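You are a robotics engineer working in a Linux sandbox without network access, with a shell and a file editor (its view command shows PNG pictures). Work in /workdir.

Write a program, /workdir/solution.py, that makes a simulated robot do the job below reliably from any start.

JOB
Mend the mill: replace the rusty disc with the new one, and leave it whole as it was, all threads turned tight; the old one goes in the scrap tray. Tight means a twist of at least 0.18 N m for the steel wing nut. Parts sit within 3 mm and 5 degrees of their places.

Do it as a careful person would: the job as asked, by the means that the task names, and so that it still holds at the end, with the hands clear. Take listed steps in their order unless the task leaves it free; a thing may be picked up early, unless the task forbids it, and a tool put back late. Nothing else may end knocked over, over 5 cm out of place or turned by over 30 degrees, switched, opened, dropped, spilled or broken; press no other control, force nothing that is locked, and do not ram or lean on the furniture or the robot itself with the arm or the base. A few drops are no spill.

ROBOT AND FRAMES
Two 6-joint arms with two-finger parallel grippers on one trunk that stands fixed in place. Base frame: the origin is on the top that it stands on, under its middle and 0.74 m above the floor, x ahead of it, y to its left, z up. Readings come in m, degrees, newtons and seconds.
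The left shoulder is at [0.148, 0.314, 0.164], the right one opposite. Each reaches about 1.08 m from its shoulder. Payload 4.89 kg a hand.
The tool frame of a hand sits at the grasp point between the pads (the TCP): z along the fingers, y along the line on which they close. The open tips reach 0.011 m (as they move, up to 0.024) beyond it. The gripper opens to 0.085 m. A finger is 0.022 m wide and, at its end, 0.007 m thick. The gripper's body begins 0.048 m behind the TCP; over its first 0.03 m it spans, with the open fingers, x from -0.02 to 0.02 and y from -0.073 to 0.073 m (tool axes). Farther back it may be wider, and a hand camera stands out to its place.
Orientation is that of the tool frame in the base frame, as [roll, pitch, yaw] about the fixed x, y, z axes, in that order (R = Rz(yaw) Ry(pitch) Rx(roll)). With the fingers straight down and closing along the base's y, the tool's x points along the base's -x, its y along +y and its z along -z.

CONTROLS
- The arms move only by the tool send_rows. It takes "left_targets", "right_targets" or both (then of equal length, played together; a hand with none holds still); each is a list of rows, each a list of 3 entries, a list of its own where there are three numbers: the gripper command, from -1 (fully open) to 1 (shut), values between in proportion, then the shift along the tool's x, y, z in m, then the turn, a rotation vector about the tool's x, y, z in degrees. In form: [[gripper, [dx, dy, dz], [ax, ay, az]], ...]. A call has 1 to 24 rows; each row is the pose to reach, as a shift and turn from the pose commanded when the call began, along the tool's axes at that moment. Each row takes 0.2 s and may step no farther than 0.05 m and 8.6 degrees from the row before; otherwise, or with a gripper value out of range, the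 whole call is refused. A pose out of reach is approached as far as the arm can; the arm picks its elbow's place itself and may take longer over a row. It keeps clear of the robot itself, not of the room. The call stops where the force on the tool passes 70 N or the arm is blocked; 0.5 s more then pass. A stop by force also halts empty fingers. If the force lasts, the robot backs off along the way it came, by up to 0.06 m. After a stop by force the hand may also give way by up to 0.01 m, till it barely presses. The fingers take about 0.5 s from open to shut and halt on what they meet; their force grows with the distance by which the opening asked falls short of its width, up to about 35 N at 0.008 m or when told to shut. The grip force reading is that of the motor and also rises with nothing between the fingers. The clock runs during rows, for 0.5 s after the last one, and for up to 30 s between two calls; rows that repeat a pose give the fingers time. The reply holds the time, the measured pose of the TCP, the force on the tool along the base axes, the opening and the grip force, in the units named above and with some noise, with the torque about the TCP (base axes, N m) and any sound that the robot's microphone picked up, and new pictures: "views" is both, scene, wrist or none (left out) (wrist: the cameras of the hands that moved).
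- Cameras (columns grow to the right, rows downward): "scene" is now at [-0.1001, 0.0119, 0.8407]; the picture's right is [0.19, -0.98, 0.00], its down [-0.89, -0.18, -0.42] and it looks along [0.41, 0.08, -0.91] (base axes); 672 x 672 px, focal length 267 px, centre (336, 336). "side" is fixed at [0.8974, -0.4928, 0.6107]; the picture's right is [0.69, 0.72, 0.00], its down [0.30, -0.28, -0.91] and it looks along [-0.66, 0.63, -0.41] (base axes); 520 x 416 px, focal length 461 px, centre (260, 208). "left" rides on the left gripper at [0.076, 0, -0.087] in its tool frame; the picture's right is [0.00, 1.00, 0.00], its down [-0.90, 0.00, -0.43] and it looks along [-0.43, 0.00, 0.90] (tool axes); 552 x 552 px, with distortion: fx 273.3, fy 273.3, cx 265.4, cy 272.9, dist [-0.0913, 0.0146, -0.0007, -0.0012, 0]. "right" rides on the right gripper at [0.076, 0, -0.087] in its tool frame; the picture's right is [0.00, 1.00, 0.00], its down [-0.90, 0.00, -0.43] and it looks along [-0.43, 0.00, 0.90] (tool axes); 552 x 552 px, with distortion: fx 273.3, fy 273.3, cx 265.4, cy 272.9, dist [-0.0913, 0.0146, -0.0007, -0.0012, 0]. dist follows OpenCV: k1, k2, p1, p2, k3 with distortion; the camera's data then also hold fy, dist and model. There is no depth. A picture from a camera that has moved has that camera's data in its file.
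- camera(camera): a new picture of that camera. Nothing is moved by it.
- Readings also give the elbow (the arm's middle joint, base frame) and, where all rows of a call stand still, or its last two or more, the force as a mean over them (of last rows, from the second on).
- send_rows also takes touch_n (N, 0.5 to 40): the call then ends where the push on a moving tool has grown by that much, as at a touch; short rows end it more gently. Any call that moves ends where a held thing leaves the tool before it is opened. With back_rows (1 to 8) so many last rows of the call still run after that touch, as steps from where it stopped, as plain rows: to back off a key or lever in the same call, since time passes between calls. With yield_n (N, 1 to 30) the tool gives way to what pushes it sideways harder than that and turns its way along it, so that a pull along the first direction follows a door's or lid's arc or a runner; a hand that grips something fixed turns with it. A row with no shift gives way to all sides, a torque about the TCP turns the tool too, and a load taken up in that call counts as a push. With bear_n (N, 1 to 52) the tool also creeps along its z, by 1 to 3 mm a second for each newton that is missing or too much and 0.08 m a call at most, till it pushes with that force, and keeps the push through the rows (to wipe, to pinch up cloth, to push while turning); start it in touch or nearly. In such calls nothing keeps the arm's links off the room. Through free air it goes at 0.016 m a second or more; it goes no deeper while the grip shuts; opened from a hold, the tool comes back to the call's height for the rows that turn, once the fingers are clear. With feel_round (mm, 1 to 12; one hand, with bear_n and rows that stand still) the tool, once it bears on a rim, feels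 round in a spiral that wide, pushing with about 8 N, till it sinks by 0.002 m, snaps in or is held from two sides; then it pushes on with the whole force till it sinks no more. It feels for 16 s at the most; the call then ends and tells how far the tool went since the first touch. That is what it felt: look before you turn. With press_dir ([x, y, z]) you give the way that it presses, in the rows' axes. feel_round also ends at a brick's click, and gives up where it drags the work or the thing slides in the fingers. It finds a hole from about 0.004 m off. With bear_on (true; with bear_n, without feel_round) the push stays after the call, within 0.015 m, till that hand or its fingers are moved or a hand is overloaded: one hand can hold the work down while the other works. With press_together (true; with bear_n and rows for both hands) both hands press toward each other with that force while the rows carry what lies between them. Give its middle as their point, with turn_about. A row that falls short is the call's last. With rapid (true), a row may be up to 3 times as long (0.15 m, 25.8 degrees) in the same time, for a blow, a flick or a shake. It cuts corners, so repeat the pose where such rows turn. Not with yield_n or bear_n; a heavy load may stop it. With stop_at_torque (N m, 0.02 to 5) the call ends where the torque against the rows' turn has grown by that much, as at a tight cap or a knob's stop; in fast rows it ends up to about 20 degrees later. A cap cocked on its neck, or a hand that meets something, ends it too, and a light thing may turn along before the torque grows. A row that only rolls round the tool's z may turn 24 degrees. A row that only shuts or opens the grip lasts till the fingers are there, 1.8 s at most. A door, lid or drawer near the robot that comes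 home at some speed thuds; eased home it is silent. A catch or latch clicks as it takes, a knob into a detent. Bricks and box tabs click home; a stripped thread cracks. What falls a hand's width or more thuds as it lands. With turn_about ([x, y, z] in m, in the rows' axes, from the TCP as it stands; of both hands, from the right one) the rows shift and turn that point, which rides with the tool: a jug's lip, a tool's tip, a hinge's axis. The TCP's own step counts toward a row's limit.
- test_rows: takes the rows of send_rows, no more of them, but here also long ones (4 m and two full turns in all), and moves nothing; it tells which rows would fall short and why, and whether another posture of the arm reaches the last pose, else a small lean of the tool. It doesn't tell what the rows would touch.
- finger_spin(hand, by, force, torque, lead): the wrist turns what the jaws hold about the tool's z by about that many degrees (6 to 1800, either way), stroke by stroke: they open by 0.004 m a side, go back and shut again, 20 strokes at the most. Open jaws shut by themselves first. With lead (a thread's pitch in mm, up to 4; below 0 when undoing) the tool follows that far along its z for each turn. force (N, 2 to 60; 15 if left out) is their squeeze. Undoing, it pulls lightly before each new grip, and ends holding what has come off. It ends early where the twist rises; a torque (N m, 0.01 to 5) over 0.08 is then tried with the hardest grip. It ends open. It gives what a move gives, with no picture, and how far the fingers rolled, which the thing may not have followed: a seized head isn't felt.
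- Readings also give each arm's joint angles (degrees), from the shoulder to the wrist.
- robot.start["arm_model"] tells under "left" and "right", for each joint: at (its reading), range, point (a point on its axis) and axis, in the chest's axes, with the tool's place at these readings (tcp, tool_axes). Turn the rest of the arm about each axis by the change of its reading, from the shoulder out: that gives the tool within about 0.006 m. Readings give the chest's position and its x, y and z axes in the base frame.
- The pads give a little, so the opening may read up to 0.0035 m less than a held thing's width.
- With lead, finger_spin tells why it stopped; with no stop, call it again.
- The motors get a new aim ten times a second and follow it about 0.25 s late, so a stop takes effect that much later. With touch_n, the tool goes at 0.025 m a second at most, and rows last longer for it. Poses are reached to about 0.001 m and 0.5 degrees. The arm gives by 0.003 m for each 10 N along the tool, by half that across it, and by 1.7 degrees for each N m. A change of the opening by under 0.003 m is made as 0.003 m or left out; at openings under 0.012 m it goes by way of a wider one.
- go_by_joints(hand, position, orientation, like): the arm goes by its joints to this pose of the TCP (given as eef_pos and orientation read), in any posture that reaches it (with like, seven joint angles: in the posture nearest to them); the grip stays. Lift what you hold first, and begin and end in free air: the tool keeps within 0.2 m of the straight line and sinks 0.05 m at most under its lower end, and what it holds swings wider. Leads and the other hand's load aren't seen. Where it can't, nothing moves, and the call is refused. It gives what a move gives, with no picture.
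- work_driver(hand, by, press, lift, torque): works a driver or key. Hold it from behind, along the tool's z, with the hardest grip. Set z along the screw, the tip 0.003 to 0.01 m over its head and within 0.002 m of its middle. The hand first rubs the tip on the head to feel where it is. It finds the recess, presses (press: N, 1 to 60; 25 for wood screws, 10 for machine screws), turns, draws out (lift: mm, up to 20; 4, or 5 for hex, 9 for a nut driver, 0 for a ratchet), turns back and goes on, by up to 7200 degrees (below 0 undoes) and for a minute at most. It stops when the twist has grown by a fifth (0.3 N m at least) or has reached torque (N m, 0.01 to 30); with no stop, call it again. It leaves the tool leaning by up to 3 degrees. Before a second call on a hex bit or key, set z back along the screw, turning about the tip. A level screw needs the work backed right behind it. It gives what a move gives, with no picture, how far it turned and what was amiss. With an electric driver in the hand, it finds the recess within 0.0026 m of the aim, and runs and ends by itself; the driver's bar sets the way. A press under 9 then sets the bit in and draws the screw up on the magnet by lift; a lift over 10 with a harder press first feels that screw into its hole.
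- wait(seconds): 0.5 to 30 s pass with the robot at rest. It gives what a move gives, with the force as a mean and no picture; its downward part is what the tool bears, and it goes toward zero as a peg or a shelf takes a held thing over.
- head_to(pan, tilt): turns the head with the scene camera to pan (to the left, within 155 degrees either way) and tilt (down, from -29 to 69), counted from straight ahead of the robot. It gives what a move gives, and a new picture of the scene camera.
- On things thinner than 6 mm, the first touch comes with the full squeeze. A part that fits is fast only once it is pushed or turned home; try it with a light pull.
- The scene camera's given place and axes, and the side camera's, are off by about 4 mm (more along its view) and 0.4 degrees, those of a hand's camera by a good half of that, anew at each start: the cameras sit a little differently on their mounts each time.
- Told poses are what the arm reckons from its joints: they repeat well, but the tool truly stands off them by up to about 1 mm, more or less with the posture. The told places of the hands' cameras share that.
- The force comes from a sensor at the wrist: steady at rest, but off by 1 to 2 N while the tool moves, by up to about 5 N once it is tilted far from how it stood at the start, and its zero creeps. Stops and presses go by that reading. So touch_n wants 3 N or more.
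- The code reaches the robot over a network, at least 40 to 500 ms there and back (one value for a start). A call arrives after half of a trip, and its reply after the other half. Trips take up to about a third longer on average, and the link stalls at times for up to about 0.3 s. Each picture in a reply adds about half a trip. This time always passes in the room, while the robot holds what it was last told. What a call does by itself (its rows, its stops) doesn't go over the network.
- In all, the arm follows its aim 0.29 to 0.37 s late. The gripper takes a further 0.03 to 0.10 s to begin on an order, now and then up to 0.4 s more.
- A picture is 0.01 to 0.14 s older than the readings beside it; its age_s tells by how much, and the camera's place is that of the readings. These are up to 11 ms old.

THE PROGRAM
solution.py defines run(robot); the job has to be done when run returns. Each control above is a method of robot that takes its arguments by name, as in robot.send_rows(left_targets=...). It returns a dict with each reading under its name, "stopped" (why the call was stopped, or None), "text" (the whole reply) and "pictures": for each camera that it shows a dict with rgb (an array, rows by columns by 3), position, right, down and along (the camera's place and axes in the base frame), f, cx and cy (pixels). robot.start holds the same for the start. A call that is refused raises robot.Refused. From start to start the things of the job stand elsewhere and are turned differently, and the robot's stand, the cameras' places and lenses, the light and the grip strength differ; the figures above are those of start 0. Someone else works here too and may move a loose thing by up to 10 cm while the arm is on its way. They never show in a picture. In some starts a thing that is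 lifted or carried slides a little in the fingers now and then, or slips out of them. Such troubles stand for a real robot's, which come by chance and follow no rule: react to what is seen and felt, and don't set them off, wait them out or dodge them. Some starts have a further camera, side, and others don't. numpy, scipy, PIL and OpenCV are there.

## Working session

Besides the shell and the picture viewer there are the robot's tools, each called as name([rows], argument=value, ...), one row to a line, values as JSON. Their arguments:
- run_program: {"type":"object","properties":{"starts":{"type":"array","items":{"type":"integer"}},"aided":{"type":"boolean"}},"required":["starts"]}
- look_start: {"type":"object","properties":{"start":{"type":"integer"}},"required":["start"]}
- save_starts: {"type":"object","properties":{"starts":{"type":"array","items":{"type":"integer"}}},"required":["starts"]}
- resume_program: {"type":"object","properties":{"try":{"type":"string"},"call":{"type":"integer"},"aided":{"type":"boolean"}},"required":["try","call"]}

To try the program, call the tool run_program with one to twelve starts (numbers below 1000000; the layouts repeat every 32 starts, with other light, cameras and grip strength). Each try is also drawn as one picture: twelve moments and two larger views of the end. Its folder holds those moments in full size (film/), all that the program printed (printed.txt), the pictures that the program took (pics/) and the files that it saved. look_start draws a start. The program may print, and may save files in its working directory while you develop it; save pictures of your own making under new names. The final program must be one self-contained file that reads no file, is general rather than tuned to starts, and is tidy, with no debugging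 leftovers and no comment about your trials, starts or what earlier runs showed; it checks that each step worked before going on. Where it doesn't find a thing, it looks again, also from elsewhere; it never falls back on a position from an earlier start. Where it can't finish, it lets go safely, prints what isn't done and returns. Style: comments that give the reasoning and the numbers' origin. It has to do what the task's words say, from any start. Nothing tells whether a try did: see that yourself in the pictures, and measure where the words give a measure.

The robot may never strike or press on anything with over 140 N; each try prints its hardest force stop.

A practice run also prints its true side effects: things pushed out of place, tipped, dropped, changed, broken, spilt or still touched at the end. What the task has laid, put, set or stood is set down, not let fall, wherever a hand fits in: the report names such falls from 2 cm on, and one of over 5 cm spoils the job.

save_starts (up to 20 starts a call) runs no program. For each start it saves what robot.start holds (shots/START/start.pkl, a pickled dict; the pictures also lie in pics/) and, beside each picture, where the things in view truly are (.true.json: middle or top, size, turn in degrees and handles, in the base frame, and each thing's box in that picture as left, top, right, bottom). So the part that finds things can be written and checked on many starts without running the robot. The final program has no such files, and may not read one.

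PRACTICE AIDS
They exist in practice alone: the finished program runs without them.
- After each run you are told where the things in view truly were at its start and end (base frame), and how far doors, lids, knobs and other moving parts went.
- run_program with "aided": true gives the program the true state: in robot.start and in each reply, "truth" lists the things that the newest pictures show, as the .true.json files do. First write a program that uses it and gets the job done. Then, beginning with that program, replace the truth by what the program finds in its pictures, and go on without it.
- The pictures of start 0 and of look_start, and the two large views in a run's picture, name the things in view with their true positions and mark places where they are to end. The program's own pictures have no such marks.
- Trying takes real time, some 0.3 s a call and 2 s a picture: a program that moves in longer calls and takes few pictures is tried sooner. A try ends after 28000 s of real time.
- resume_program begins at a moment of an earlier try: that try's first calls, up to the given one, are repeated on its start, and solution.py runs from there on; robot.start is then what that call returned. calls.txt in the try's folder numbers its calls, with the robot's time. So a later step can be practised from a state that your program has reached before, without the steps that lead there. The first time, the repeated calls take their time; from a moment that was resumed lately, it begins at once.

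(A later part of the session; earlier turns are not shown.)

```bash
cd /workdir && cat src/6_eyes.py; cat x_test.py; cat x_log.py; cat dm2.py
```

```text
# ---------------------------------------------------------------- looking
# Only the hands' cameras are used: the others may be blocked, and can't come near enough.

CELL = 0.005                  # the bench is mapped in squares of this size
TALL = 0.28                   # the leaflet is the tallest thing on it, with 0.265


def disk(size):
    return cv2.getStructuringElement(cv2.MORPH_ELLIPSE, (2 * round(size / CELL / 2) + 1,) * 2)


class Eyes:
    def __init__(self, link):
        self.link = link
        self.hand = self.mill = self.bench = None
        self.views = []                                # those of the survey

    def shoot(self, hand):
        picture = self.link.call("camera", camera=hand.name)["pictures"][hand.name]
        robot = np.vstack([post_balls(), *(h.arm.balls(h.joints, h.width) for h in self.link.hands.values())])
        return View(hand, picture, robot, self.link.shapes)

    def glance(self, hand, point):
        """Look towards a point from high up, in a room not known yet: the shoulder doesn't turn."""
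        now = hand.joints
        postures = np.array(list(product([now[0]], [np.clip(now[1], -8, 4)], range(45, 96, 10), range(0, 181, 15),
                                         range(30, 151, 15), range(-165, 166, 15))), float)
        cameras = hand.arm.tools(postures) @ CAMERA
        place, sight = cameras[:, :3, 3], (cameras @ turn(X, 11))[:, :3, 2]
        cost = (2 * norm(unit(point - place) - sight) + 2 * abs(place[:, 2] - 0.62)
                + norm((place - point)[:, :2]) + 0.2 * norm((postures - now) * SWEEP))
        room = hand.room()
        for goal in postures[np.argsort(cost)[:300]]:
            if (room(between(now, goal, 0.03)) > min(0.03, room(now)[0] - 0.003)).all():
                with suppress(NoRoom):
                    hand.travel(hand.arm.tools(goal)[0])
                    break
        self.views.append(self.shoot(hand))

    def look(self, point, distance, others=(), without=()):
        """A view of a point, with a clear line of sight and unlike some other views.

        The point is put 10 degrees above the picture's middle, as the fingers fill the bottom.
        """
        hand = self.hand
        cameras = np.array([pose(point) @ turn(Z, side) @ turn(Y, 180 + slant) @ turn(Z, roll)
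                            for slant, side in [(0, 0), *product((20, 38, 55), range(0, 360, 45))]
                            for roll in range(0, 360, 30)]) @ shift(z=-distance) @ turn(X, -10)
        cameras = cameras[(cameras @ inverse(CAMERA))[:, 2, 3] > 0.08]     # above parts not found yet
        tools, parts = cameras @ inverse(CAMERA), np.linspace(0.15, 1, 18)
        sights = point + (cameras[:, None, :3, 3] - point) * parts[:, None]
        solids = post_solids() + hand.other.solids + self.link.solids(without=("room", *without))
        clear = (np.min([solid(sights) for solid in solids], 0) / (parts * distance)).min(1)
        # The costs are in metres of room given up: for a narrow line of sight, a slant, and a long way there.
        cost = (0.1 * np.maximum(0.2 - clear, 0) + 0.006 * (1 + cameras[:, 2, 2])
                + 0.004 * np.nan_to_num(norm((hand.arm.solve(tools) - hand.joints) * SWEEP))
                + 0.002 * self.link.random.random(len(tools)))
        for view in others:
            cost += 0.01 * np.maximum(1 - norm(twist(inverse(view.told) @ cameras)) / 120, 0)
            cost += 0.01 * np.maximum(1 - norm(cameras[:, :3, 2] - view.told[:3, 2]) / 0.6, 0)
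        tool, _ = hand.best(list(zip(tools, cost)), lambda tool, _: [tool], lambda _, cost: cost, "look",
                            width=max(hand.width, hand.opening), enough=0.03, least=0.012)
        hand.travel(tool)
        return self.shoot(hand)

    def look_round(self, point, distance, count, without=()):
        """So many views of a point, or fewer where the hand can't get to them."""
        views = []
        for _ in range(count):
            with suppress(NoRoom):
                views.append(self.look(point, distance, views, without))
        return views

    # ---- the first survey

    def from_shoulders(self, points):
        return np.min([norm((points - hand.arm.shoulder)[..., :2]) for hand in self.link.hands.values()], 0)

    def survey(self):
        """Find the mill and map its bench; choose the working hand and park the other one."""
        link = self.link
        # Until it has been seen, all that is low counts as taken, but for the shoulders' own room.
        link.things["clutter"] = [lambda points: np.maximum(points[..., 2] - 0.3, 0.32 - self.from_shoulders(points))]
        for ahead, aside in ((0.12, 0.08), (0.25, 0.25), (0.1, -0.2), (0.45, 0)):
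            for hand in link.hands.values():
                self.glance(hand, np.array([ahead, np.sign(hand.arm.shoulder[1]) * aside, 0]))
            quality, mill = self.spot_mill()
            if quality > SURE:
                break
        else:
            raise Trouble("the mill wasn't found")
        self.set_mill(mill, aimed(carry(mill, (-SHAFT_HEIGHT, 0, MILL_INSET)), Z, mill[:3, 2]))

        # The arm on the emptier half of the bench does the work.
        crowd = self.map_bench()
        side = 1 if crowd[:, :crowd.shape[1] // 2].sum() > crowd[:, crowd.shape[1] // 2:].sum() else -1
        self.hand = max(link.hands.values(), key=lambda hand: side * hand.arm.shoulder @ self.bench[:3, 1])
        link.things["room"] = bench_solids(self.bench, side)
        self.park(self.hand.other)

        self.views.append(self.look(carry(self.bench, (-0.15, side * 0.17, 0)), 0.45))
        close = self.look_round(carry(mill, (0, 0, -0.03)), 0.22, 4, without=("mill", "yoke", "rusty disc"))
        if len(close) < 3:
            raise NoRoom("the mill can't be seen from near")
        self.views += close
        mill = self.measure_mill(close)
        self.set_mill(mill, aimed(carry(mill, (-SHAFT_HEIGHT, 0, MILL_INSET)), Z, mill[:3, 2]))
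        moves = np.arange(-0.06, 0.06, MM)[:, None] * mill[:3, 2]
        self.bench = pose(moves[match(self.views[-5:], BENCH, self.bench, moves=moves).argmax()]) @ self.bench
        link.things["room"] = bench_solids(self.bench, side)
        link.over_bench = box(self.bench, (-BENCH_DEPTH, -BENCH_HALF, -1), (0, BENCH_HALF, 2))
        self.map_bench()

    def spot_mill(self):
        """Match and pose of the mill in far views: first its hopper's rim, then the way it faces."""
        tiles = block(np.arange(-0.4, 0.7, 0.08), np.arange(-0.6, 0.61, 0.08), [SHAFT_HEIGHT + HOPPER_TOP * MM])
        tiles = [pose(tile) for tile in tiles if self.from_shoulders(tile) > 0.15]
        whole = list(self.link.shapes)
        return max((best_fit(self.views, WHOLE_MILL, [mill_pose(*rim[:2, 3], heading) @ shift(z=HOPPER_BACK * MM)
                                                      for heading in range(0, 360, 4)], 0.008, 0.002, whole)
                    for _, rim in search(self.views, HOPPER_RIM, tiles, 0.04, 0.004)[:3]), key=lambda entry: entry[0])

    def measure_mill(self, views):
        """The mill's pose to a millimetre, and with it the way the camera really sits on the hand.

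        A camera that is 5 mm off lets outlines catch on the wrong edges, hence the several starts.
        """
        hand, own, tries = views[0].hand, list(self.link.shapes), []
        for offset in (0 * Z, *np.eye(3), *-np.eye(3)):
            mill, hand.mount_error = self.mill, pose(0.005 * offset)
            for reaches in ((12, 10, 8, 6, 4, 3), (8, 6, 4, 3, 2), (4, 3, 2, 2, 2)):
                turned = [mill @ turn(X, yaw) for yaw in range(-8, 9, 2)]
                _, mill = search(views, WHOLE_MILL, turned, 0.016, 0.002, own)[0]
                mill = fit(views, WHOLE_MILL, mill, own, WITH_MOUNT, reaches)
            tries.append((match(views, WHOLE_MILL, mill, own)[0], mill, hand.mount_error))
            if tries[-1][0] > 0.56:
                break
        quality, mill, hand.mount_error = max(tries, key=lambda entry: entry[0])
        if quality < 0.4:
            raise Trouble("the mill wasn't made out from near")
        return mill

    def set_mill(self, mill, bench):
        self.mill, self.bench = mill, bench
        self.link.record("mill", BARE_MILL, mill, mill_solids(mill))
        self.link.record("yoke", YOKE, mill, yoke_solids(mill, 0))
        self.link.things["studs"] = stud_solids(mill)
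        DISC.record(self.link, "rusty disc", mill @ shift(z=DISC_HOME))

    def cells(self):
        xs, ys = np.arange(CELL / 2 - BENCH_DEPTH, 0, CELL), np.arange(CELL / 2 - BENCH_HALF, BENCH_HALF, CELL)
        return carry(self.bench, block(xs, ys, [0])).reshape(len(xs), len(ys), 3)

    def map_bench(self):
        """Take what is wider than a loose part and wasn't seen to be bare for a tall obstacle.

        Bench and tray have far more red than blue, even in shadow; paper and steel have under
        half of that. Returns where something other than the yellow bench was seen.
        """
        cells = self.cells()
        seen, low, bare = np.zeros((3, *cells.shape[:2]), bool)
        for view in self.views:
            shown = view.shows(cells.reshape(-1, 3), margin=0.008).reshape(seen.shape)
            if shown.mean() > 0.05:
                logs = sample(view.logs, view.project(cells))
                tints = logs[..., :2] - logs[..., 2:]
                warm = tints > (0.62, 0.45) * np.percentile(tints[shown], 70, axis=0)
                seen, low, bare = seen | shown, low | shown & warm[..., 0], bare | shown & warm[..., 1]
        # What mill, post and shoulders hide is their own room.
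        under_mill = capsule(*carry(self.mill, [(-SHAFT_HEIGHT, 0, z) for z in (-0.3, 0.03)]), 0.1)
        unknown = (under_mill(cells) > 0) & (norm(cells) > 0.12) & (self.from_shoulders(cells) > 0.3)
        taken = ~low & (seen | unknown) & (self.from_shoulders(cells) > 0.16)
        # Closing fills in where the bench shows through the open ends of the leaflet's tent.
        taken = cv2.morphologyEx(np.uint8(taken), cv2.MORPH_OPEN, disk(0.11), borderValue=0)
        taken = cv2.morphologyEx(taken, cv2.MORPH_CLOSE, disk(0.12))
        apart = np.float32(ndimage.distance_transform_edt(1 - taken) * CELL - 0.025 if taken.any() else taken + 1)
        back, corner = inverse(self.bench), np.array([-BENCH_HALF, -BENCH_DEPTH])

        def clutter(points):
            flat = carry(back, points)[..., 1::-1] - corner
            inside = np.clip(flat, 0, (2 * BENCH_HALF, BENCH_DEPTH))
            return outside(sample(apart, inside / CELL) + norm(flat - inside), points[..., 2] - TALL)
        self.link.things["clutter"] = [clutter]
        return seen & ~bare

    def park(self, hand, towards=None):
        """Stand an arm upright, its shoulder's housing turned that way or else to the front edge."""
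        towards = self.bench[:3, 0] if towards is None else unit(towards)
        postures = [([swing, lean, 30, 120, 125, 90],) for swing in range(-90, 166, 15) for lean in (0, -15)]
        posture, = hand.best(postures, hand.arm.tools,
                             lambda joints: 1e-5 * abs(joints[1]) - 0.01 * hand.arm.chain(joints)[1][0] @ towards,
                             f"park the {hand.name} arm", width=hand.width)
        hand.travel(hand.arm.tools(posture)[0])

    # ---- loose things

    def in_tray(self, point):
        return ("tray" in self.link.shapes
                and (abs(carry(inverse(self.link.frame("tray")), point)[:2]) < TRAY_SIZE / 2).all())

    def floor(self, kind, point):
        """The height at which a thing rests there: on the bench, in the tray or, for a nut, on a disc."""
        discs = [frame for shape, frame in self.link.shapes.values()
                 if kind is NUT and shape is DISC.shape and upright(frame) and norm((frame[:3, 3] - point)[:2]) < 0.036]
        return discs[0][2, 3] + DISC_THICK if discs else TRAY_FLOOR * (kind is not TRAY and self.in_tray(point))

    def credit(self, views, name, kind, frame):
        """The proof of a thing, less what speaks against it.

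        Bolts, prints and the tray's corners can look like a nut, but round a real one over nine
        tenths of the ground are plain, and it is clearly greyer than that ground.
        """
        middle = carry(frame, kind.shape.middle)
        if kind is not TRAY and self.link.elbow_room(middle, [name, "clutter"], [middle[2]]) < 0:
            return 0
        if kind is not NUT and red(views, frame) == (name == "new disc"):
            return 0
        plain, greyer = setting(views, kind.shape, frame, [name])
        ground = 0.4 * (plain - 0.93) + 0.7 * min(greyer - 0.3, 0) if kind is NUT else 0.8 * (plain - 0.85)
        return proof(views, kind.shape, frame, [name]) + ground

    def resting(self, views, name, kind, point, reach):
        """Credit and frame of a thing that rests within reach of a point, or leans on another there."""
        ground = pose((*point[:2], self.floor(kind, point)))
        _, frame = best_fit(views, kind.shape, [ground @ rest for rest in kind.rests], reach, reach / 12, [name])
        credit = self.credit(views, name, kind, frame)
        if len(views) > 1 and credit < kind.proven:
            frame = fit(views, kind.shape, frame, [name], LEANING, (8, 6, 4, 3, 2, 2))
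            credit = self.credit(views, name, kind, frame) - 0.05       # with more freedom, more fits by chance
        return credit, frame

    def spot(self, view, name, kind):
        """The best guess at a thing in one view: tried where the bench shows edges that nothing known explains."""
        cells, size = self.cells()[1:-1, 1:-1] + 0.01 * Z, round(2 * kind.radius / CELL)
        shown = view.shows(cells.reshape(-1, 3), [name], margin=0.004).reshape(cells.shape[:2])
        edges = cv2.blur(np.float32(view.grain[..., 0] > 0.7), (3, 3))
        busy = sample(edges, view.project(cells)) * shown * (self.link.things["clutter"][0](cells) > -0.015)
        busy = ndimage.gaussian_filter(busy, size / 3, mode="constant")
        peaks = (busy == ndimage.maximum_filter(busy, size)) & (busy > 0.02)
        guesses = [self.resting([view], name, kind, point, 0.008 + kind.radius / 2)
                   for point in cells[peaks][np.argsort(-busy[peaks])[:8]]]
        return max(guesses, key=lambda entry: entry[0], default=(0, None))

    def tour(self, near):
        """Views of the bench, at first round a point and then farther afield, each place twice."""
        places = carry(self.bench, block((-0.13, -0.38), (-0.32, -0.11, 0.11, 0.32), [0]))
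        places = places[np.argsort(norm(places - near))]
        seen = [[] for _ in range(len(places) + 1)]
        for index in (0, 0, 0, *range(1, len(seen)), 0, *range(1, len(seen))):
            with suppress(NoRoom):
                seen[index].append(self.look([near, *places][index], 0.38 if index else 0.3, seen[index]))
                yield seen[index][-1]

    def find(self, name, kind):
        """Find a loose thing on the bench, put it on record and give its frame.
< truncated lines 256-307 >
...)) for view in views])
    return np.median(logs[:, 0] - logs[:, 1]) > 0.36        # rust gives about 0.5, steel 0.1




# development only: puts parts by the working arm's foot and gets them back; tries pinches of a flat nut
_shove=Handler.shove
def shove(s,name,kind):
    f=s.link.frame(name);r=_shove(s,name,kind)
    log('   SHOVE',s.hand.name,r,name,short(kind.ground(f)),'up %.2f'%f[2,2],*(('->',short(kind.ground(s.link.frame(name))),'tilt %.0f'%np.degrees(np.arccos(-s.hand.aim[2,2]))) if r else ()),'#%d'%NCALL[0],s.link.latest['time_s']);return r
Handler.shove=shove
_co=Handler.carry_off
def carry_off(s,name,kind,goals):
    t=time.process_time();r=_co(s,name,kind,goals);log('   CARRY',s.hand.name,r,'cpu %.0f'%(time.process_time()-t),s.link.latest['time_s']);return r
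Handler.carry_off=carry_off
_run=run;NATURAL=[[0.5129, -0.2815, 0.3543], [0.514, -0.2826, 0.3593]]
def foot_cycle(job,rng,name,kind,lying):
    link=job.link;worker=job.eyes.hand;foot=worker.arm.shoulder*(1,1,0);sg=np.sign(foot[1])
    job.eyes.find(name,kind)
    _co(job,name,kind,[(g,c+.05*abs(g[0,3]-.15)+.05*abs(g[1,3]-sg*.2)) for g,c in job.open_goals(name,kind)[::6]])
    f=job.eyes.find(name,kind);a=np.radians(rng.uniform(-60,75));r=rng.uniform(.088,.105)+kind.radius-.018
    goals=[(pose(foot+(r+.004*k)*np.array([np.sin(a),-sg*np.cos(a),0]))@turn(Z,y),.02*k+.002*rng.random()) for k in range(6) for y in range(0,360,30)]
    job.eyes.park(worker,foot-goals[0][0][:3,3]);job.helper=worker.other
    hand=job.hand;exact,rough=pinches(kind,f);land=None
    holds=[h for h,_ in hand.choices(rough.holds,lambda h,_:pinch_way(f@h),lambda _,c:c,rough.opening,[name],low=True)]
    if not holds: raise NoRoom('helper cannot pinch')
    hold=holds[0]
    for h in holds[:8]*(not lying):
        with suppress(NoRoom):
            land=job.landing(name,kind,h,rough.opening,[(g@inverse(kind.ground(f))@f,c) for g,c in goals],[0]);hold=h;break
    job.pick_up(name,kind,f,hold,rough.opening,rough.gauge,rough.sink);hand.line(backed(hand.aim,.02))
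    if land: job.set_down(*land)
    else:
        T=[(pose(g[:3,3]+Z*z)@turn(Z,y)@side_hold(t,0,.008)@turn(Z,fl),c+.3*z) for g,c in goals[::12] for z in np.array([.028,.045,.07])+kind.radius-.018 for y in range(0,360,20) for t in (0,25,45,65,80) for fl in (0,180)]
        tool,_=hand.best(T,lambda t,c:[t,backed(t)],lambda t,c:c,'look',width=hand.width+.012,least=.003)
        hand.load=None;hand.travel(backed(tool));hand.line(tool,touch_n=8);kind.record(link,name,pose(tool[:3,3]*(1,1,0)));job.let_go(hand.width+.012)
    log('    DROPPED at',link.frame(name)[:3,3]*1e3,'wanted',goals[0][0][:3,3]*1e3,'set' if land else 'let fall');job.free_hand()
def flat_cycle(job,rng,name):
    hand=job.hand;f=job.eyes.find(name,NUT);flat=abs(f[2,2])<.2 and not on_edge(f)
    if on_edge(f): return job.shove(name,NUT)
    if upright(f):
        job.pick_up(name,NUT,job.ready(name,NUT),job.holds[name],NUT.opening,NUT.gauge);hand.move(.02*Z)
        T=[(pose(g[:3,3]+Z*.026)@turn(Z,y)@side_hold(t,0,0)@turn(Z,fl),-.1*job.link.elbow_room(g[:3,3],[name])) for g,c in job.open_goals(name,NUT)[::24] for y in range(0,360,45) for t in (0,25) for fl in (0,180)]
        tool,_=hand.best(T,lambda t,c:[t,backed(t)],lambda t,c:c,'look',width=.03,least=.003)
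        hand.load=None;hand.travel(backed(tool));hand.line(tool,touch_n=8);log('   TOPPLE');NUT.record(job.link,name,pose(tool[:3,3]*(1,1,0))@NUT.rests[20]);return job.let_go(.03)
    if job.link.elbow_room(f[:3,3],[name])<.05 or -job.link.over_bench(f[:3,3])<.06:
        return job.carry_off(name,NUT,[(g,c-.3*job.link.elbow_room(g[:3,3],[name])) for g,c in job.open_goals(name,NUT,f)[::3]])
    exact,rough=pinches(NUT,f)
    tilt=lambda h:np.degrees(np.arccos(np.clip(-(f@h)[2,2],-1,1)))
    square=lambda h:abs((f@h)[:2,1]@unit(f[:2,0]))>.99
    H=[(h,.02*rng.random()) for h,_ in exact.holds+rough.holds if square(h) and (25<tilt(h)<58 if flat else tilt(h)<50)]
    def turned(tool,h):
        now=tool@inverse(h);z=now[:3,2];side=np.cross(Z,now[:3,0]);goal=unit(z*(1,1,0)+1e-3*side*np.sign(side@tool[:3,2]+1e-9))
        c=carry(now,(0,0,.012));return pose(c)@turn(np.cross(z,goal)+1e-9,min(np.degrees(np.arccos(min(z@goal,1))),65))@pose(-c)@tool
    try: h,_=hand.best(H,lambda h,_:pinch_way(f@h)+([] if flat else [turned(raised(f@h,.024),h),backed(turned(raised(f@h,.024),h))]),lambda _,c:c,'look',width=.05,without=[name],low=True)
    except NoRoom: job.nooks.clear();return job.shove(name,NUT) if rng.random()<.4 else job.carry_off(name,NUT,[(g,.02*rng.random()) for g,c in job.open_goals(name,NUT,f)[::3]])
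    job.reach(f@h,.05,name);z=hand.pose[2,3];how=rng.choice(['plain','touch','deep']) if flat else 'plain'
    if how=='touch':
        t=hand.move(-.009*Z,.8*MM,touch_n=3.5);how+=' %s %.1f'%(t,(z-hand.pose[2,3])*1e3);hand.line(backed(hand.aim,.001))
    else: hand.move(-(.004 if how=='plain' else .0065)*Z)
    try: job.clasp(name,.0345);r='ok'
    except Trouble: r='miss'
    if flat: log('PINCH',r,how,'tilt %.0f'%tilt(h),'axis %.0f'%np.degrees(np.arccos(-h[2,2])),'F',hand.reading('wrist_force'),tshow(job.link.latest,['nut']))
    if r=='miss': return
    hand.move(.012*Z,.005)
    if hand.width<.03: log('PINCH lost on lift');return job.let_go(.05)
    now=hand.aim@inverse(h)
    if not flat:
        hand.move(.012*Z);hand.line(turned(hand.aim,h));log('   TURN up %.2f'%f[2,2])
    hand.move(-.03*Z,1.5*MM,touch_n=4);now=hand.aim@inverse(h);NUT.record(job.link,name,pose((.003,0,0))@inverse(pose(NUT.ground(now)[:3,3]*Z))@now);job.let_go(.05)
def run(robot):
    key=np.round(robot.start['right_eef_pos'],3).tolist()
    if any(norm(np.subtract(key,k))<.0015 for k in NATURAL): return _run(robot)
    job=Job(robot);link=job.link;seed=int(abs(robot.start['right_eef_pos'][0]*1e4+robot.start['left_eef_pos'][1]*1e5));rng=np.random.default_rng(seed)
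    for step in (job.eyes.survey,job.prepare,lambda:job.ready('new disc',DISC),partial(job.undo_nut,'first nut')):
        if not job.persist(step): return
    res=[]
    try:
        for i in range(2):
            name,kind=('new disc',DISC) if i and rng.random()<.3 else ('first nut',NUT)
            if link.latest['time_s']>680: break
            try: job.free_hand();foot_cycle(job,rng,name,kind,kind is NUT and rng.random()<.5)
            except Trouble as e: log('TEST',repr(e),'#%d'%NCALL[0],tshow(link.latest));res.append('T')
            ok=False
            for k in range(3):
                link.doubt=.003*k
                try: job.free_hand();job.ready(name,kind);ok=True;break
                except Trouble as e:
                    log('FAIL',repr(e),'#%d'%NCALL[0],tshow(link.latest));res.append('f')
                    if link.latest['time_s']>1150: break
            res.append('ok' if ok else 'LOST');log('CYCLE',i,ok,link.latest['time_s'])
            if not ok: return print(res)
        link.doubt=0
        for i in range(14):
            if link.latest['time_s']>1150: break
            try: job.free_hand();flat_cycle(job,rng,'first nut')
            except Trouble as e: log('TEST',repr(e),'#%d'%NCALL[0],tshow(link.latest))
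    except Exception: log('CRASH',traceback.format_exc());res.append('CRASH')
    print(res)
# development logging (never part of the final file)
import traceback,time,pickle,sys
np.set_printoptions(precision=1,suppress=True,linewidth=200)
LOGF=open('log.txt','w')
def log(*a): print(*a,file=LOGF,flush=True)
def tlist(d):
    t=d.get('truth') or []
    return t.get('things',[]) if isinstance(t,dict) else t
def tshow(d,keys=('nut','disc','yoke')):
    return ' '.join('%s%s/%s'%(x['name'].split()[-1][0] if 'disc' not in x['name'] else x['name'][0].upper(),[round(v*1e3) for v in x['centre']],x.get('tilt')) for x in tlist(d) if any(k in x['name'] for k in keys)).replace(', ',',')
_call=Link.call
NCALL=[0]
def call(s,control,**k):
    d=_call(s,control,**k);NCALL[0]+=1
    why=d.get('stopped') or ''
    if 'out of reach' in d.get('text',''): why+=str([l for l in d['text'].split('\n') if 'out of reach' in l])
    snd=[l for l in d.get('text','').split('\n') if 'sound' in l.lower() or 'hear' in l.lower()]
    h='left' if 'left_targets' in k else 'right'
    if 'feel_round' in k: log('    FEEL',[l for l in d['text'].split('\n') if 'feel' in l or 'felt' in l or 'touch' in l])
    if (why or snd) and control=='send_rows':
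        log('    #%d'%NCALL[0],d['time_s'],why.replace('the force on the tool ','').split(';')[0][:170].replace('changed by as much as was asked','touch').replace(' (%s hand)'%h,''),snd or '',np.array(d[h+'_eef_pos'])*1e3,d[h+'_wrist_force'],d[h+'_width'])
    return d
Link.call=call
def allows(s,p):
    NCALL[0]+=1;p=thinned(p,24)
    try: text=s.link.robot.test_rows(**s.rows(p))["text"]
    except s.link.robot.Refused as e: text='fall short REFUSED '+str(e)
    r="fall short" not in text
    if not r: log('    refused #%d'%NCALL[0],p[-1][:3,3]*1e3,sys._getframe(1).f_code.co_name,text[:120].replace('\n',' '))
    return r
Hand.allows=allows
def short(x):
    if isinstance(x,np.ndarray) and x.shape==(4,4): return '<%s up%.2f y%.0f>'%((x[:3,3]*1e3).round(1),x[2,2],np.degrees(np.arctan2(x[1,0],x[0,0])))
    if isinstance(x,(tuple,list)): return '('+','.join(map(short,x[:4]))+')'
    if isinstance(x,(float,np.floating)): return '%.3g'%x
    return str(x) if isinstance(x,(str,int,np.integer,bool,np.bool_,type(None))) else '.'
def wrap(cls,name,truth=True):
    f=getattr(cls,name)
    def g(s,*a,**k):
        t=time.process_time();r=f(s,*a,**k);d=s.link.latest;h=getattr(s,'hand',None)
        log('  ',name,[x for x in a if isinstance(x,(str,int))],'->',short(r),'#%d'%NCALL[0],d['time_s'],'cpu%.0f'%(time.process_time()-t),*(['w %.1f'%(h.width*1e3),tshow(d)] if truth else []));return r
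    setattr(cls,name,g)
for n in('clasp','let_go'): wrap(Handler,n)
for n in('run_down','poke','tighten'): wrap(Job,n,False)
for n in('spot','spot_mill','measure_mill'): wrap(Eyes,n,False)
wrap(Handler,'landing',False)
def truth_error(s,kind,f):
    c=carry(f,kind.shape.middle);T=[np.array(t.get('centre') or t['top']) for t in tlist(s.link.latest) if {id(NUT):'nut',id(DISC):'disc',id(TRAY):'nix'}[id(kind)] in t['name']]
    return min(((c-t)*1e3 for t in T),key=lambda v:norm(v[:2]),default=None)
_find=Eyes.find
def find(s,name,kind):
    n=len(SHOTS);f=_find(s,name,kind);log('   find',name,short(f),'err',truth_error(s,kind,f),'views',len(SHOTS)-n,'proof %.2f'%proof([LAST[0]],kind.shape,f,[name]),'#%d'%NCALL[0],s.link.latest['time_s']);return f
Eyes.find=find
_on=Eyes.on_axis
def on_axis(s,name,kind,home,far):
    n=len(SHOTS);r=_on(s,name,kind,home,far)
    if len(SHOTS)>n: log('   on_axis',name,short(r),'views',len(SHOTS)-n,'match %.2f'%match([LAST[0]],kind.shape,home@shift(z=r[0])@turn(Z,r[1]),[name])[0] if r else '','#%d'%NCALL[0],tshow(s.link.latest))
    return r
Eyes.on_axis=on_axis
SHOTS=[];LAST=[None];SHOTF=open('shots.pk','wb')
_shoot=Eyes.shoot
def shoot(s,hand):
    v=LAST[0]=_shoot(s,hand);d=s.link.latest;f=sys._getframe(1)
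    while f.f_code.co_name in('look','look_round'): f=f.f_back
    SHOTS.append(0);pic=dict(d['pictures'][hand.name]);pic['rgb']=cv2.imencode('.png',pic['rgb'])[1]
    pickle.dump(dict(tag=f.f_code.co_name+' '+str(f.f_locals.get('name','')),call=NCALL[0],hand=hand.name,pic=pic,truth=tlist(d),tool=hand.pose,width=hand.width,mount=hand.mount_error,mill=s.mill,bench=s.bench,frames={k:x[1] for k,x in s.link.shapes.items()},joints={h.name:h.joints for h in s.link.hands.values()}),SHOTF);SHOTF.flush()
    return v
Eyes.shoot=shoot
_best=Hand.best
def best(s,options,way,cost,purpose,**w):
    o=_best(s,options,way,cost,purpose,**w)
    if purpose!='look' and 'park' not in purpose: log('   best',purpose,short(o),'gap %.0f'%(s.gaps([way(*o)],w['width'],w.get('without',()))[0]*1e3))
    return o
Hand.best=best
_persist=Job.persist
def persist(s,step):
    def logged():
        try: step()
        except Exception as e:
            log('FAIL',repr(e),'#%d'%NCALL[0],s.link.latest['time_s'],' < '.join(f.name for f in traceback.extract_tb(e.__traceback__)[::-1]),tshow(s.link.latest));raise
    r=_persist(s,logged);log('DONE' if r else 'GAVE UP',getattr(step,'func',step).__name__,'#%d'%NCALL[0],s.link.latest['time_s'],'cpu %.0f'%time.process_time(),tshow(s.link.latest));return r
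Job.persist=persist

_force=Hand.force
def force(s,goal):
    r=_force(s,goal);f=sys._getframe(1)
    if f.f_code.co_name=='press_wing':
        l=f.f_locals;F=(r-l['rest'])@l['nut'][:3,:3];e=carry(inverse(l['nut'])@s.pose,l['edge']);PW.append('%.0f@%.0f/%.0fN'%(100*np.cross(e,F)[2],np.degrees(np.arctan2(-e[1],e[0])),norm(F)))
    return r
Hand.force=force;PW=[]
_pw=Job.press_wing
def press_wing(s,*a):
    PW.clear();r=_pw(s,*a);log('    press',r,' '.join(PW));return r
Job.press_wing=press_wing
_pick=Handler.pick_up
def pick_up(s,name,kind,frame,hold,*a):
    log('   pick',name,short(frame),'tilt %.0f'%np.degrees(np.arccos(np.clip(-(frame@hold)[2,2],-1,1))),'to axis %.0f'%np.degrees(np.arccos(np.clip(-hold[2,2],-1,1))),short(a));return _pick(s,name,kind,frame,hold,*a)
Handler.pick_up=pick_up
# recovery map with the real transfer logic: dm2.py layout x0 x1 y0 y1 step [stored]
from m import *
n=int(sys.argv[1]);LOOK[0]=False;rng=np.random.default_rng(n+int(float(sys.argv[6])*1e4))
job,mm=new(n);job.eyes.survey();job.prepare();link=job.link;e=job.eyes;job.ready('new disc',DISC)
if 'D' not in sys.argv[7]: link.forget('new disc')
W=job.hand;home=W.joints;oh=W.other.joints;sg=-np.sign(W.arm.shoulder[1])
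link.forget('second nut');link.forget('first nut')
if 'N' in sys.argv[7]: NUT.record(link,'second nut',pose(carry(e.bench,(-.09,0,0))*(1,0,0)+(0,-.22*sg,0)))
name,kind='first nut',NUT
up=[r for r in NUT.rests if upright(r)];ly=[r for r in NUT.rests if abs(r[2,1])>.5]
def travel(s,g,o=None):
    put(mm,{s.name:s.arm.solve(g)[0]});link.latest=mm.d;s.aim=g
Hand.travel=travel;Hand.route=lambda *a:[np.eye(4)];Hand.allows=lambda *a:True
R=[]
class Stop(Exception): pass
def pick_up(s,name,kind,frame,hold,o,g,sink): R.append(('#' if s.helper is None else 'O'));raise Stop
def reach(s,*a): R.append('s' if s.helper is None else 'S');raise Stop
Handler.pick_up=pick_up;Handler.reach=reach
x0,x1,y0,y1,st=map(float,sys.argv[2:7]);print('      y from',y0,'to',y1)
for x in np.arange(x0,x1,st):
    rows=['','']
    for y in np.arange(y0,y1,st):
        for i,rests in enumerate((up,ly)):
            put(mm,{W.name:home,W.other.name:oh});link.latest=mm.d;job.helper=None;job.nooks=[]
            for h in link.hands.values(): h.aim=h.pose
            p=np.array([x if sg>0 else .2-x,y*sg,0]);link.forget(name)
            if link.elbow_room(p,[name],[.007])<.012: rows[i]+=' ';continue
            kind.record(link,name,pose(p+Z*e.floor(kind,p))@rests[rng.integers(len(rests))]);R.clear()
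            try: job.transfer(name,kind,[])
            except Stop: rows[i]+=R[-1]
            except Trouble: rows[i]+='X'
    print('%5.2f'%x,rows[0],'|',rows[1],flush=True)
```

```bash
cd /workdir && cat m.py | head -80; (time python3 dm2.py 1 -0.09 0.28 -0.46 0.30 0.025 N) > /tmp/dm_a.txt 2>&1 &
cd /workdir && sed -n 252,310p src/6_eyes.py; cat mt.py; sleep 200; cat /tmp/dm_a.txt
```

```text
# kinematic rehearsal of the whole job with perfect eyes
from h import *
import mock
def alltruth(n):
    T={}
    for k in (n+32*k for k in range(6)): T={**mock.truths(k),**T}
    if n%32==0: T['leaflet']={'centre':[-.204,-.198,0],'yaw':90}
    T.setdefault('leaflet',{'centre':[.4,.25,0],'yaw':90});T.setdefault('nix scrap',{'top':[.08,.22,0],'yaw':90})
    return T
LOG=[];WORLD={};LOOK=[True]
def survey(e):
    link=e.link;T=WORLD['T'];yk=T['mill yoke'];f=1 if abs(yk['yaw'])<90 else -1
    mill=mill_pose(.1+f*.024,yk['centre'][1],0 if f>0 else 180);e.set_mill(mill,aimed(carry(mill,(-SHAFT_HEIGHT,0,MILL_INSET)),Z,mill[:3,2]))
    e.hand=link.hands['right' if f<0 else 'left'];link.things['room']=bench_solids(e.bench,np.sign(e.hand.arm.shoulder@e.bench[:3,1]))
    link.over_bench=box(e.bench,(-BENCH_DEPTH,-BENCH_HALF,-1),(0,BENCH_HALF,2))
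    l=T['leaflet'];link.things['clutter']=[box(pose((*l['centre'][:2],0))@turn(Z,l['yaw']),(-.24,-.12,0),(.24,.12,.28))]
    e.park(e.hand.other);t=T['nix scrap'];TRAY.record(link,'tray',pose((*t['top'][:2],0))@turn(Z,t['yaw']));DISC.record(link,'new disc',pose((*T['new disc']['centre'][:2],0)))
def find(e,name,kind):
    f=e.link.frame(name)
    if LOOK[0]: e.look(carry(f,kind.shape.middle),.18+kind.radius,without=[name])
    return f
def on_axis(e,name,kind,home,far):
    if name not in e.link.shapes or not mounted(e.link.frame(name)): return None
    v=[]
    for k in range(2*LOOK[0]): v.append(e.look(carry(home,kind.shape.middle),.16+kind.radius,v,[name]))
    return 0,0
Eyes.survey,Eyes.find,Eyes.on_axis=survey,find,on_axis
Eyes.shoot=lambda e,h:types.SimpleNamespace(told=h.pose@CAMERA)
Handler.clasp=lambda s,n,g:s.hand.grip(g or .036)
_send=Hand.send
def send(s,poses,**o):
    fr=sys._getframe(2).f_code.co_name;up=sys._getframe(1).f_code.co_name
    if o.get('touch_n')==3.5: _send(s,poses[:8]);return True
    if o.get('touch_n')==16 and abs(WORLD['job'].slide)>.01: _send(s,straight(s.aim,pose(WORLD['job'].outward*.008)@poses[-1],.01));return True
    if up=='poke' and o: _send(s,poses[:2]);return True
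    if up=='run_down':
        WORLD['n']=WORLD.get('n',0)+1;_send(s,poses);return WORLD['n']%(24+int(sys.argv[-1])%2)==0
    return _send(s,poses)
Hand.send=send;Job.press_wing=lambda *a:True;Hand.force=lambda s,g:0*Z
_best=Hand.best
def best(s,options,way,cost,purpose,**w):
    o=_best(s,options,way,cost,purpose,**w)
    if purpose!='look' and 'park' not in purpose:
        LOG.append(purpose.split()[0]+':'+','.join(str(int(x if abs(x)>=1 else x*1e3)) if np.isscalar(x) else '(%.2f %.2f)'%tuple(x[:2,3] if x.ndim>1 else x[:2]) for x in o[:2+('set' not in purpose and 'get' not in purpose)])+'|%.0f'%(s.gaps([way(*o)],w['width'],w.get('without',()))[0]*1e3))
    return o
Hand.best=best
def new(n):
    WORLD.clear();WORLD['T']=alltruth(n);m=mock.Mock(n,globals());job=WORLD['job']=Job(m);LOG.clear();return job,m
if __name__=='__main__':
  for n in map(int,sys.argv[1:]):
    job,m=new(n);t=time.time()
    for what,step in job.steps():
        try: step()
        except Trouble as e: LOG.append(f'\n   FAIL {what}: {e}');break
    else: job.stand_clear()
    print(n,WORLD['T']['mill yoke']['centre'][1],'t',int(m.t),'cpu',int(time.time()-t),' '.join(LOG),flush=True)
                yield seen[index][-1]

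    def find(self, name, kind):
        """Find a loose thing on the bench, put it on record and give its frame.

        It is looked for where it is on record, or else in the survey's views, and then on a tour.
        """
        distance, near, views = 0.18 + kind.radius, carry(self.mill, (-SHAFT_HEIGHT, 0, 0)), self.views
        if name in self.link.shapes:
            frame = self.link.frame(name)
            near = carry(frame, kind.shape.middle) * (1, 1, 0)
            views = self.look_round(near, distance, 1, [name])
            seen = fit(views, kind.shape, frame, [name]) if views else frame
            # A part that hasn't moved is known better from where the fingers left it.
            if (views and not mounted(frame) and self.credit(views, name, kind, seen) > kind.proven
                    and norm(seen[:3, 3] - frame[:3, 3]) < 2 * MM
                    and (kind is DISC or norm(twist(inverse(frame) @ seen)) < 8)):
                return frame
        for view in chain(views, self.tour(near)):
            quality, frame = self.spot(view, name, kind)
            if quality > 0.1:
                point = carry(frame, kind.shape.middle)
                close = self.look_round(point, distance, 2, [name])
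                quality, frame = self.resting(close or [view], name, kind, point, 0.008 + kind.radius / 4)
                if quality > kind.proven:
                    kind.record(self.link, name, frame)
                    return frame
        raise Trouble(f"the {name} can't be found")

    def on_axis(self, name, kind, home, farthest):
        """How far out from home a part sits on its stud or shaft, and by what angle it is turned.

        None if it isn't on record there, or isn't seen there.
        """
        if name not in self.link.shapes or not mounted(self.link.frame(name)):
            return None
        outs, angles, views = np.arange(-2 * MM, farthest, MM / 2), range(0, kind.period, 10), []
        for count in range(1, 5):
            views.append(self.look(carry(home, kind.shape.middle), 0.16 + kind.radius, views, [name]))
            scores = np.array([match(views, kind.shape, home @ turn(Z, angle), [name], outs[:, None] * home[:3, 2])
                               for angle in angles])
            if count > 1 and scores.max() > SURE:
                angle, out = np.unravel_index(scores.argmax(), scores.shape)
                return max(outs[out], 0), angles[angle]
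        return None


def mounted(frame):
    """Whether a part's frame is up on the mill rather than on the bench."""
    return frame[2, 3] > SHAFT_HEIGHT / 2


def red(views, frame):
    """Whether a disc, or the tray's floor, is red rather than grey or yellow like the bench."""
    points = carry(frame, np.array(ring(28, 9, 0, 16) + ring(10, 42, 0, 16))[:, :3] * MM)
    logs = np.vstack([sample(view.logs, view.project(points)) for view in views])
    return np.median(logs[:, 0] - logs[:, 1]) > 0.36        # rust gives about 0.5, steel 0.1


import m,sys,time,traceback
from m import *
g=vars(sys.modules['h']);g.update(log=lambda *a:print(*a),NCALL=[0],tshow=lambda *a:'',traceback=traceback,short=lambda x:(x[:3,3]*1e3).round())
exec(open('x_test.py').read(),g)
n=int(sys.argv[1]);job,r=new(n);g['Job']=lambda robot:job;g['run'](r)
      y from -0.46 to 0.3
-0.09 ############################### | ##################s#O##########
-0.07 ##################ss########### | #O##O###########sssss##########
-0.04 ssOO#############    ########## | #sOOs####s#######    O#########
-0.02 X  SO####  #####     ########## | X  Ss###s  s####     ###O######
```

```bash
cd /workdir && cat lg.sh; ls; ls tries 2>/dev/null | tail -30; f=$(ls -d */050_start272 050_start272 2>/dev/null | head -1); echo $f; grep -n "FAIL\|SHOVE\|CARRY\|refused\|out of reach" $f/log.txt | cut -c1-230 | head -70
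```

```text
#!/bin/bash
# lg.sh run from to : compact log
sed -n "$2,$3p" runs/$1/log.txt | grep -v "spot \[\|landing\|press_wing" | sed 's/ y\[[-0-9,]*\]\/[0-9]*//; s/ R\[[-0-9,]*\]\/[0-9]*//; s/ N\[108,[-0-9,]*\]\/90//; s/stopped in row/r/; s/ < logged//; s/  */ /g; s/cpu0 //; s/ -> None//' | cut -c1-${4:-200}
__pycache__
blk.py
build.sh
cv.py
cy.py
dm.py
dm2.py
dz.py
dz2.py
dz3.py
e1.py
e10.py
e11.py
e12.py
e13.py
e14.py
e15.py
e2.py
e3.py
e4.py
e5.py
e6.py
e7.py
e8.py
e9.py
ed.py
fd.py
fe.py
fg.py
fs.py
h.py
hp.py
kin.py
last.sh
lg.sh
lib0.py
m.py
mkres.py
mock.py
mont.py
mt.py
nat.py
nat2.py
nutdata.py
old
ov.py
pics
pk.py
po.py
pp.py
rc.py
rmap.py
runs
sh.py
sh2.py
shots
solution.py
src
st.py
start0
t.py
t1.py
t2.py
t_fit.py
t_fit2.py
t_fit3.py
t_kin.py
t_pawl.py
t_pawl2.py
t_plan.py
t_why.py
tab.py
v
v0.py
v1.py
v10.py
v11.py
v12.py
v13.py
v14.py
v15.py
v16.py
v17.py
v18.py
v19.py
v2.py
v3.py
v4.py
v5.py
v6.py
v7.py
v8.py
v9.py
vis.py
w1.py
x_blk.py
x_drop.py
x_gap.py
x_log.py
x_mock.py
x_p2.py
x_probe.py
x_res.py
x_run.py
x_t2.py
x_test.py
x_truth.py
runs/050_start272
24:   CARRY right True cpu 5 136.9
42:FAIL Slip('a part slipped out of the fingers') #167 349.0 check_load < send < travel < set_down < take_off < remove_nut < undo_nut < logged N[-6,-140,21]/0 y[92,100,124]/90 n[78,-331,12]/32 n[-5,-219,10]/0 R[108,100,124]/90
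46:   CARRY right False cpu 1 379.9
50:    #203 408.4 ["left hand out of reach, approached as far as the arm can: row 2 (row 2: the arm would meet the robot's body  [  86.2 -301.    60.9] [-0.2, -0.8, 1.3] 0.0296
51:FAIL Trouble('a pose was out of reach') #203 408.4 send < line < reach < take < pick_up < pick_up < carry_off < carry_off < transfer < ready < undo_nut < logged N[-6,-140,21]/0 y[92,100,124]/90 n[80,-331,12]/26 n[-5,-219,10]/0 
52:    refused #205 [-133.1   76.  1028.6] travel left hand would fall short: row 1, 2 (row 1: the arm would meet the robot's body; short by 0.018 m and 5.0 degrees; anot
53:    refused #206 [-133.1   76.  1028.6] travel left hand would fall short: row 1, 2, 3, 4, 5, 6, 7, 8 (row 1: the arm would meet the robot's body; short by 0.015 m and
54:    refused #207 [-133.1   76.  1028.6] travel left hand would fall short: row 1, 2, 3, 4, 5, 6, 7, 8, 9, 10 (row 1: the arm would meet the robot's body; short by 0.01
55:    #209 419.4 ["left hand out of reach, approached as far as the arm can: row 4 (row 4: the arm would meet the robot's body  [ 135.  -312.6   80.5] [-0.3, -0.9, 0.5] 0.0296
60:   CARRY right False cpu 1 480.7
61:    refused #253 [  83.5 -303.3   61.6] choices left hand would fall short: row 14, 15 (row 14: the arm would meet the robot's body; short by 0.021 m and 0.0 degrees; n
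62:    refused #254 [  83.5 -303.3   61.6] choices left hand would fall short: row 14, 15 (row 14: the arm would meet the robot's body; short by 0.021 m and 0.0 degrees; n
63:    refused #255 [  86.3 -315.9   56.3] choices left hand would fall short: row 12, 13, 14, 15 (row 12: the arm would meet the robot's body; short by 0.033 m and 3.0 de
64:    refused #256 [  76.4 -313.9   56.3] choices left hand would fall short: row 12, 13, 14, 15 (row 12: the arm would meet the robot's body; short by 0.032 m and 0.0 de
65:    refused #257 [  76.4 -313.9   56.3] choices left hand would fall short: row 12, 13, 14, 15 (row 12: the arm would meet the robot's body; short by 0.032 m and 0.0 de
66:    refused #258 [  86.3 -315.9   56.3] choices left hand would fall short: row 12, 13, 14, 15 (row 12: the arm would meet the robot's body; short by 0.033 m and 3.0 de
67:   CARRY left False cpu 2 495.4
68:   SHOVE right False second nut <[  79.6 -330.6    0. ] up1.00 y0> up 1.00 #261 499.8
69:    refused #266 [  97.9 -298.    37.7] choices left hand would fall short: row 12, 13, 14, 15, 16 (row 12: the arm would meet the robot's body; short by 0.025 m and 4.
70:    refused #267 [  89.  -301.2   48.6] choices left hand would fall short: row 12, 13, 14, 15, 16 (row 12: the arm would meet the robot's body; short by 0.02 m and 4.0
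71:    refused #268 [  89.  -301.2   48.6] choices left hand would fall short: row 12, 13, 14, 15, 16 (row 12: the arm would meet the robot's body; short by 0.036 m and 10
72:    refused #269 [  89.  -301.2   48.6] choices left hand would fall short: row 12, 13, 14, 15, 16 (row 12: the arm would meet the robot's body; short by 0.021 m and 3.
73:    refused #270 [  97.9 -298.    37.7] choices left hand would fall short: row 14, 15, 16 (row 14: the arm would meet the robot's body; short by 0.031 m and 0.0 degree
74:    refused #271 [  89.  -301.2   48.6] choices left hand would fall short: row 12, 13, 14, 15, 16 (row 12: the arm would meet the robot's body; short by 0.04 m and 6.0
75:    refused #272 [  92.5 -295.1   48.6] choices left hand would fall short: row 12, 13, 14, 15, 16 (row 12: the arm would meet the robot's body; short by 0.008 m and 1.
76:    refused #273 [ 121.2 -311.5   37.7] choices left hand would fall short: row 12, 13, 14, 15, 16 (row 12: the arm would meet the robot's body; short by 0.025 m and 4.
77:    refused #274 [ 112.4 -314.7   48.6] choices left hand would fall short: row 12, 13, 14, 15, 16 (row 12: the arm would meet the robot's body; short by 0.02 m and 4.0
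78:    refused #275 [ 121.2 -311.5   37.7] choices left hand would fall short: row 14, 15, 16 (row 14: the arm would meet the robot's body; short by 0.031 m and 0.0 degree
79:    refused #276 [  92.5 -295.1   48.6] choices left hand would fall short: row 12, 13, 14, 15, 16 (row 12: the arm would meet the robot's body; short by 0.028 m and 4.
80:    refused #277 [ 104.4 -299.3   56.3] choices left hand would fall short: row 15, 16 (row 15: the arm would meet the robot's body; short by 0.07 m and 0.0 degrees; an
81:    refused #278 [ 112.4 -314.7   48.6] choices left hand would fall short: row 12, 13, 14, 15, 16 (row 12: the arm would meet the robot's body; short by 0.036 m and 10
82:    refused #279 [  79.4 -304.    48.6] choices left hand would fall short: row 11, 12, 13, 14, 15, 16 (row 11: the arm would meet the robot's body; short by 0.009 m an
83:    refused #280 [ 112.4 -314.7   48.6] choices left hand would fall short: row 12, 13, 14, 15, 16 (row 12: the arm would meet the robot's body; short by 0.021 m and 3.
84:    refused #281 [  79.4 -304.    48.6] choices left hand would fall short: row 11, 12, 13, 14, 15, 16 (row 11: the arm would meet the robot's body; short by 0.01 m and
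85:    refused #282 [ 101.4 -292.    37.7] choices left hand would fall short: row 12, 13, 14, 15, 16 (row 12: the arm would meet the robot's body; short by 0.005 m and 1.
86:    refused #283 [  74.3 -293.4   56.3] choices left hand would fall short: row 12, 13, 14, 15, 16 (row 12: the arm would meet the robot's body; short by 0.045 m and 10
87:    refused #284 [ 104.4 -306.3   56.3] choices left hand would fall short: row 12, 13, 14, 15, 16 (row 12: the arm would meet the robot's body; short by 0.037 m and 13
88:    refused #285 [  92.5 -295.1   48.6] choices left hand would fall short: row 12, 13, 14, 15, 16 (row 12: the arm would meet the robot's body; short by 0.008 m and 1.
89:    refused #286 [  92.5 -295.1   48.6] choices left hand would fall short: row 12, 13, 14, 15, 16 (row 12: the arm would meet the robot's body; short by 0.024 m and 5.
90:    refused #287 [ 112.2 -299.3   56.3] choices left hand would fall short: row 14 (row 14: the arm would meet the robot's body; short by 0.03 m and 0.0 degrees; anothe
91:    refused #288 [ 112.2 -306.3   56.3] choices left hand would fall short: row 12, 13, 14, 15, 16 (row 12: the arm would meet the robot's body; short by 0.009 m and 3.
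92:    refused #289 [ 124.2 -327.8   37.7] choices left hand would fall short: row 12, 13, 14, 15, 16 (row 12: the arm would meet the robot's body; short by 0.043 m and 9.
93:    refused #290 [ 124.7 -305.5   37.7] choices left hand would fall short: row 12, 13, 14, 15, 16 (row 12: the arm would meet the robot's body; short by 0.005 m and 1.
94:   SHOVE left False second nut <[  79.6 -330.6    0. ] up1.00 y0> up 1.00 #290 503.3
95:FAIL NoRoom('there is no room to get at the second nut') #293 511.6 transfer < ready < undo_nut < logged N[-6,-140,21]/0 y[92,100,124]/90 n[81,-330,12]/16 n[-5,-219,10]/0 R[108,100,124]/90
98:   CARRY right False cpu 1 533.6
99:    refused #313 [  86.2 -302.    61.6] choices left hand would fall short: row 14 (row 14: the arm would meet the robot's body; short by 0.019 m and 0.0 degrees; anoth
100:    refused #314 [  86.2 -302.    61.6] choices left hand would fall short: row 14 (row 14: the arm would meet the robot's body; short by 0.019 m and 0.0 degrees; anoth
101:    refused #315 [  88.6 -314.6   56.3] choices left hand would fall short: row 12, 13, 14, 15 (row 12: the arm would meet the robot's body; short by 0.037 m and 5.0 de
102:    refused #316 [  78.8 -312.3   56.3] choices left hand would fall short: row 12, 13, 14, 15 (row 12: the arm would meet the robot's body; short by 0.022 m and 0.0 de
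103:    refused #317 [  88.6 -314.6   56.3] choices left hand would fall short: row 12, 13, 14, 15 (row 12: the arm would meet the robot's body; short by 0.037 m and 5.0 de
104:    refused #318 [  78.8 -312.3   56.3] choices left hand would fall short: row 12, 13, 14, 15 (row 12: the arm would meet the robot's body; short by 0.022 m and 0.0 de
105:   CARRY left False cpu 2 548.2
106:   SHOVE right False second nut <[  81.5 -329.1    0. ] up1.00 y0> up 1.00 #322 554.8
107:    refused #327 [  90.6 -299.5   48.6] choices left hand would fall short: row 12, 13, 14, 15, 16 (row 12: the arm would meet the robot's body; short by 0.046 m and 8.
108:    refused #328 [  99.5 -296.3   37.7] choices left hand would fall short: row 14, 15, 16 (row 14: the arm would meet the robot's body; short by 0.025 m and 0.0 degree
109:    refused #329 [  99.5 -296.3   37.7] choices left hand would fall short: row 12, 13, 14, 15, 16 (row 12: the arm would meet the robot's body; short by 0.04 m and 8.0
110:    refused #330 [  90.6 -299.5   48.6] choices left hand would fall short: row 12, 13, 14, 15, 16 (row 12: the arm would meet the robot's body; short by 0.023 m and 4.
111:    refused #331 [  90.6 -299.5   48.6] choices left hand would fall short: row 12, 13, 14, 15, 16 (row 12: the arm would meet the robot's body; short by 0.02 m and 2.0
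112:    refused #332 [  94.1 -293.5   48.6] choices left hand would fall short: row 14, 15, 16 (row 14: the arm would meet the robot's body; short by 0.029 m and 0.0 degree
113:    refused #333 [  81.3 -302.6   48.6] choices left hand would fall short: row 10, 11, 12, 13, 14, 15, 16 (row 10: the arm would meet the robot's body; short by 0.005 
114:    refused #334 [  90.6 -299.5   48.6] choices left hand would fall short: row 12, 13, 14, 15, 16 (row 12: the arm would meet the robot's body; short by 0.044 m and 6.
115:    refused #335 [ 113.9 -313.    48.6] choices left hand would fall short: row 12, 13, 14, 15, 16 (row 12: the arm would meet the robot's body; short by 0.044 m and 6.
116:    refused #336 [  68.5 -284.7   48.6] choices left hand would fall short: row 10, 11, 12, 13, 14, 15, 16 (row 10: the arm would meet the robot's body; short by 0.003 
117:    refused #337 [  94.1 -293.5   48.6] choices left hand would fall short: row 12, 13, 14, 15, 16 (row 12: the arm would meet the robot's body; short by 0.041 m and 6.
118:    refused #338 [ 122.8 -309.9   37.7] choices left hand would fall short: row 12, 13, 14, 15, 16 (row 12: the arm would meet the robot's body; short by 0.04 m and 8.0
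119:    refused #339 [ 113.9 -313.    48.6] choices left hand would fall short: row 12, 13, 14, 15, 16 (row 12: the arm would meet the robot's body; short by 0.023 m and 4.
120:    refused #340 [ 105.9 -306.6   37.7] choices left hand would fall short: row 12, 13, 14, 15, 16 (row 12: the arm would meet the robot's body; short by 0.028 m and 5.
121:    refused #341 [  98.9 -307.4   56.3] choices left hand would fall short: row 12, 13, 14, 15, 16 (row 12: the arm would meet the robot's body; short by 0.046 m and 5.
122:    refused #342 [  94.1 -293.5   48.6] choices left hand would fall short: row 12, 13, 14, 15, 16 (row 12: the arm would meet the robot's body; short by 0.033 m and 4.
```

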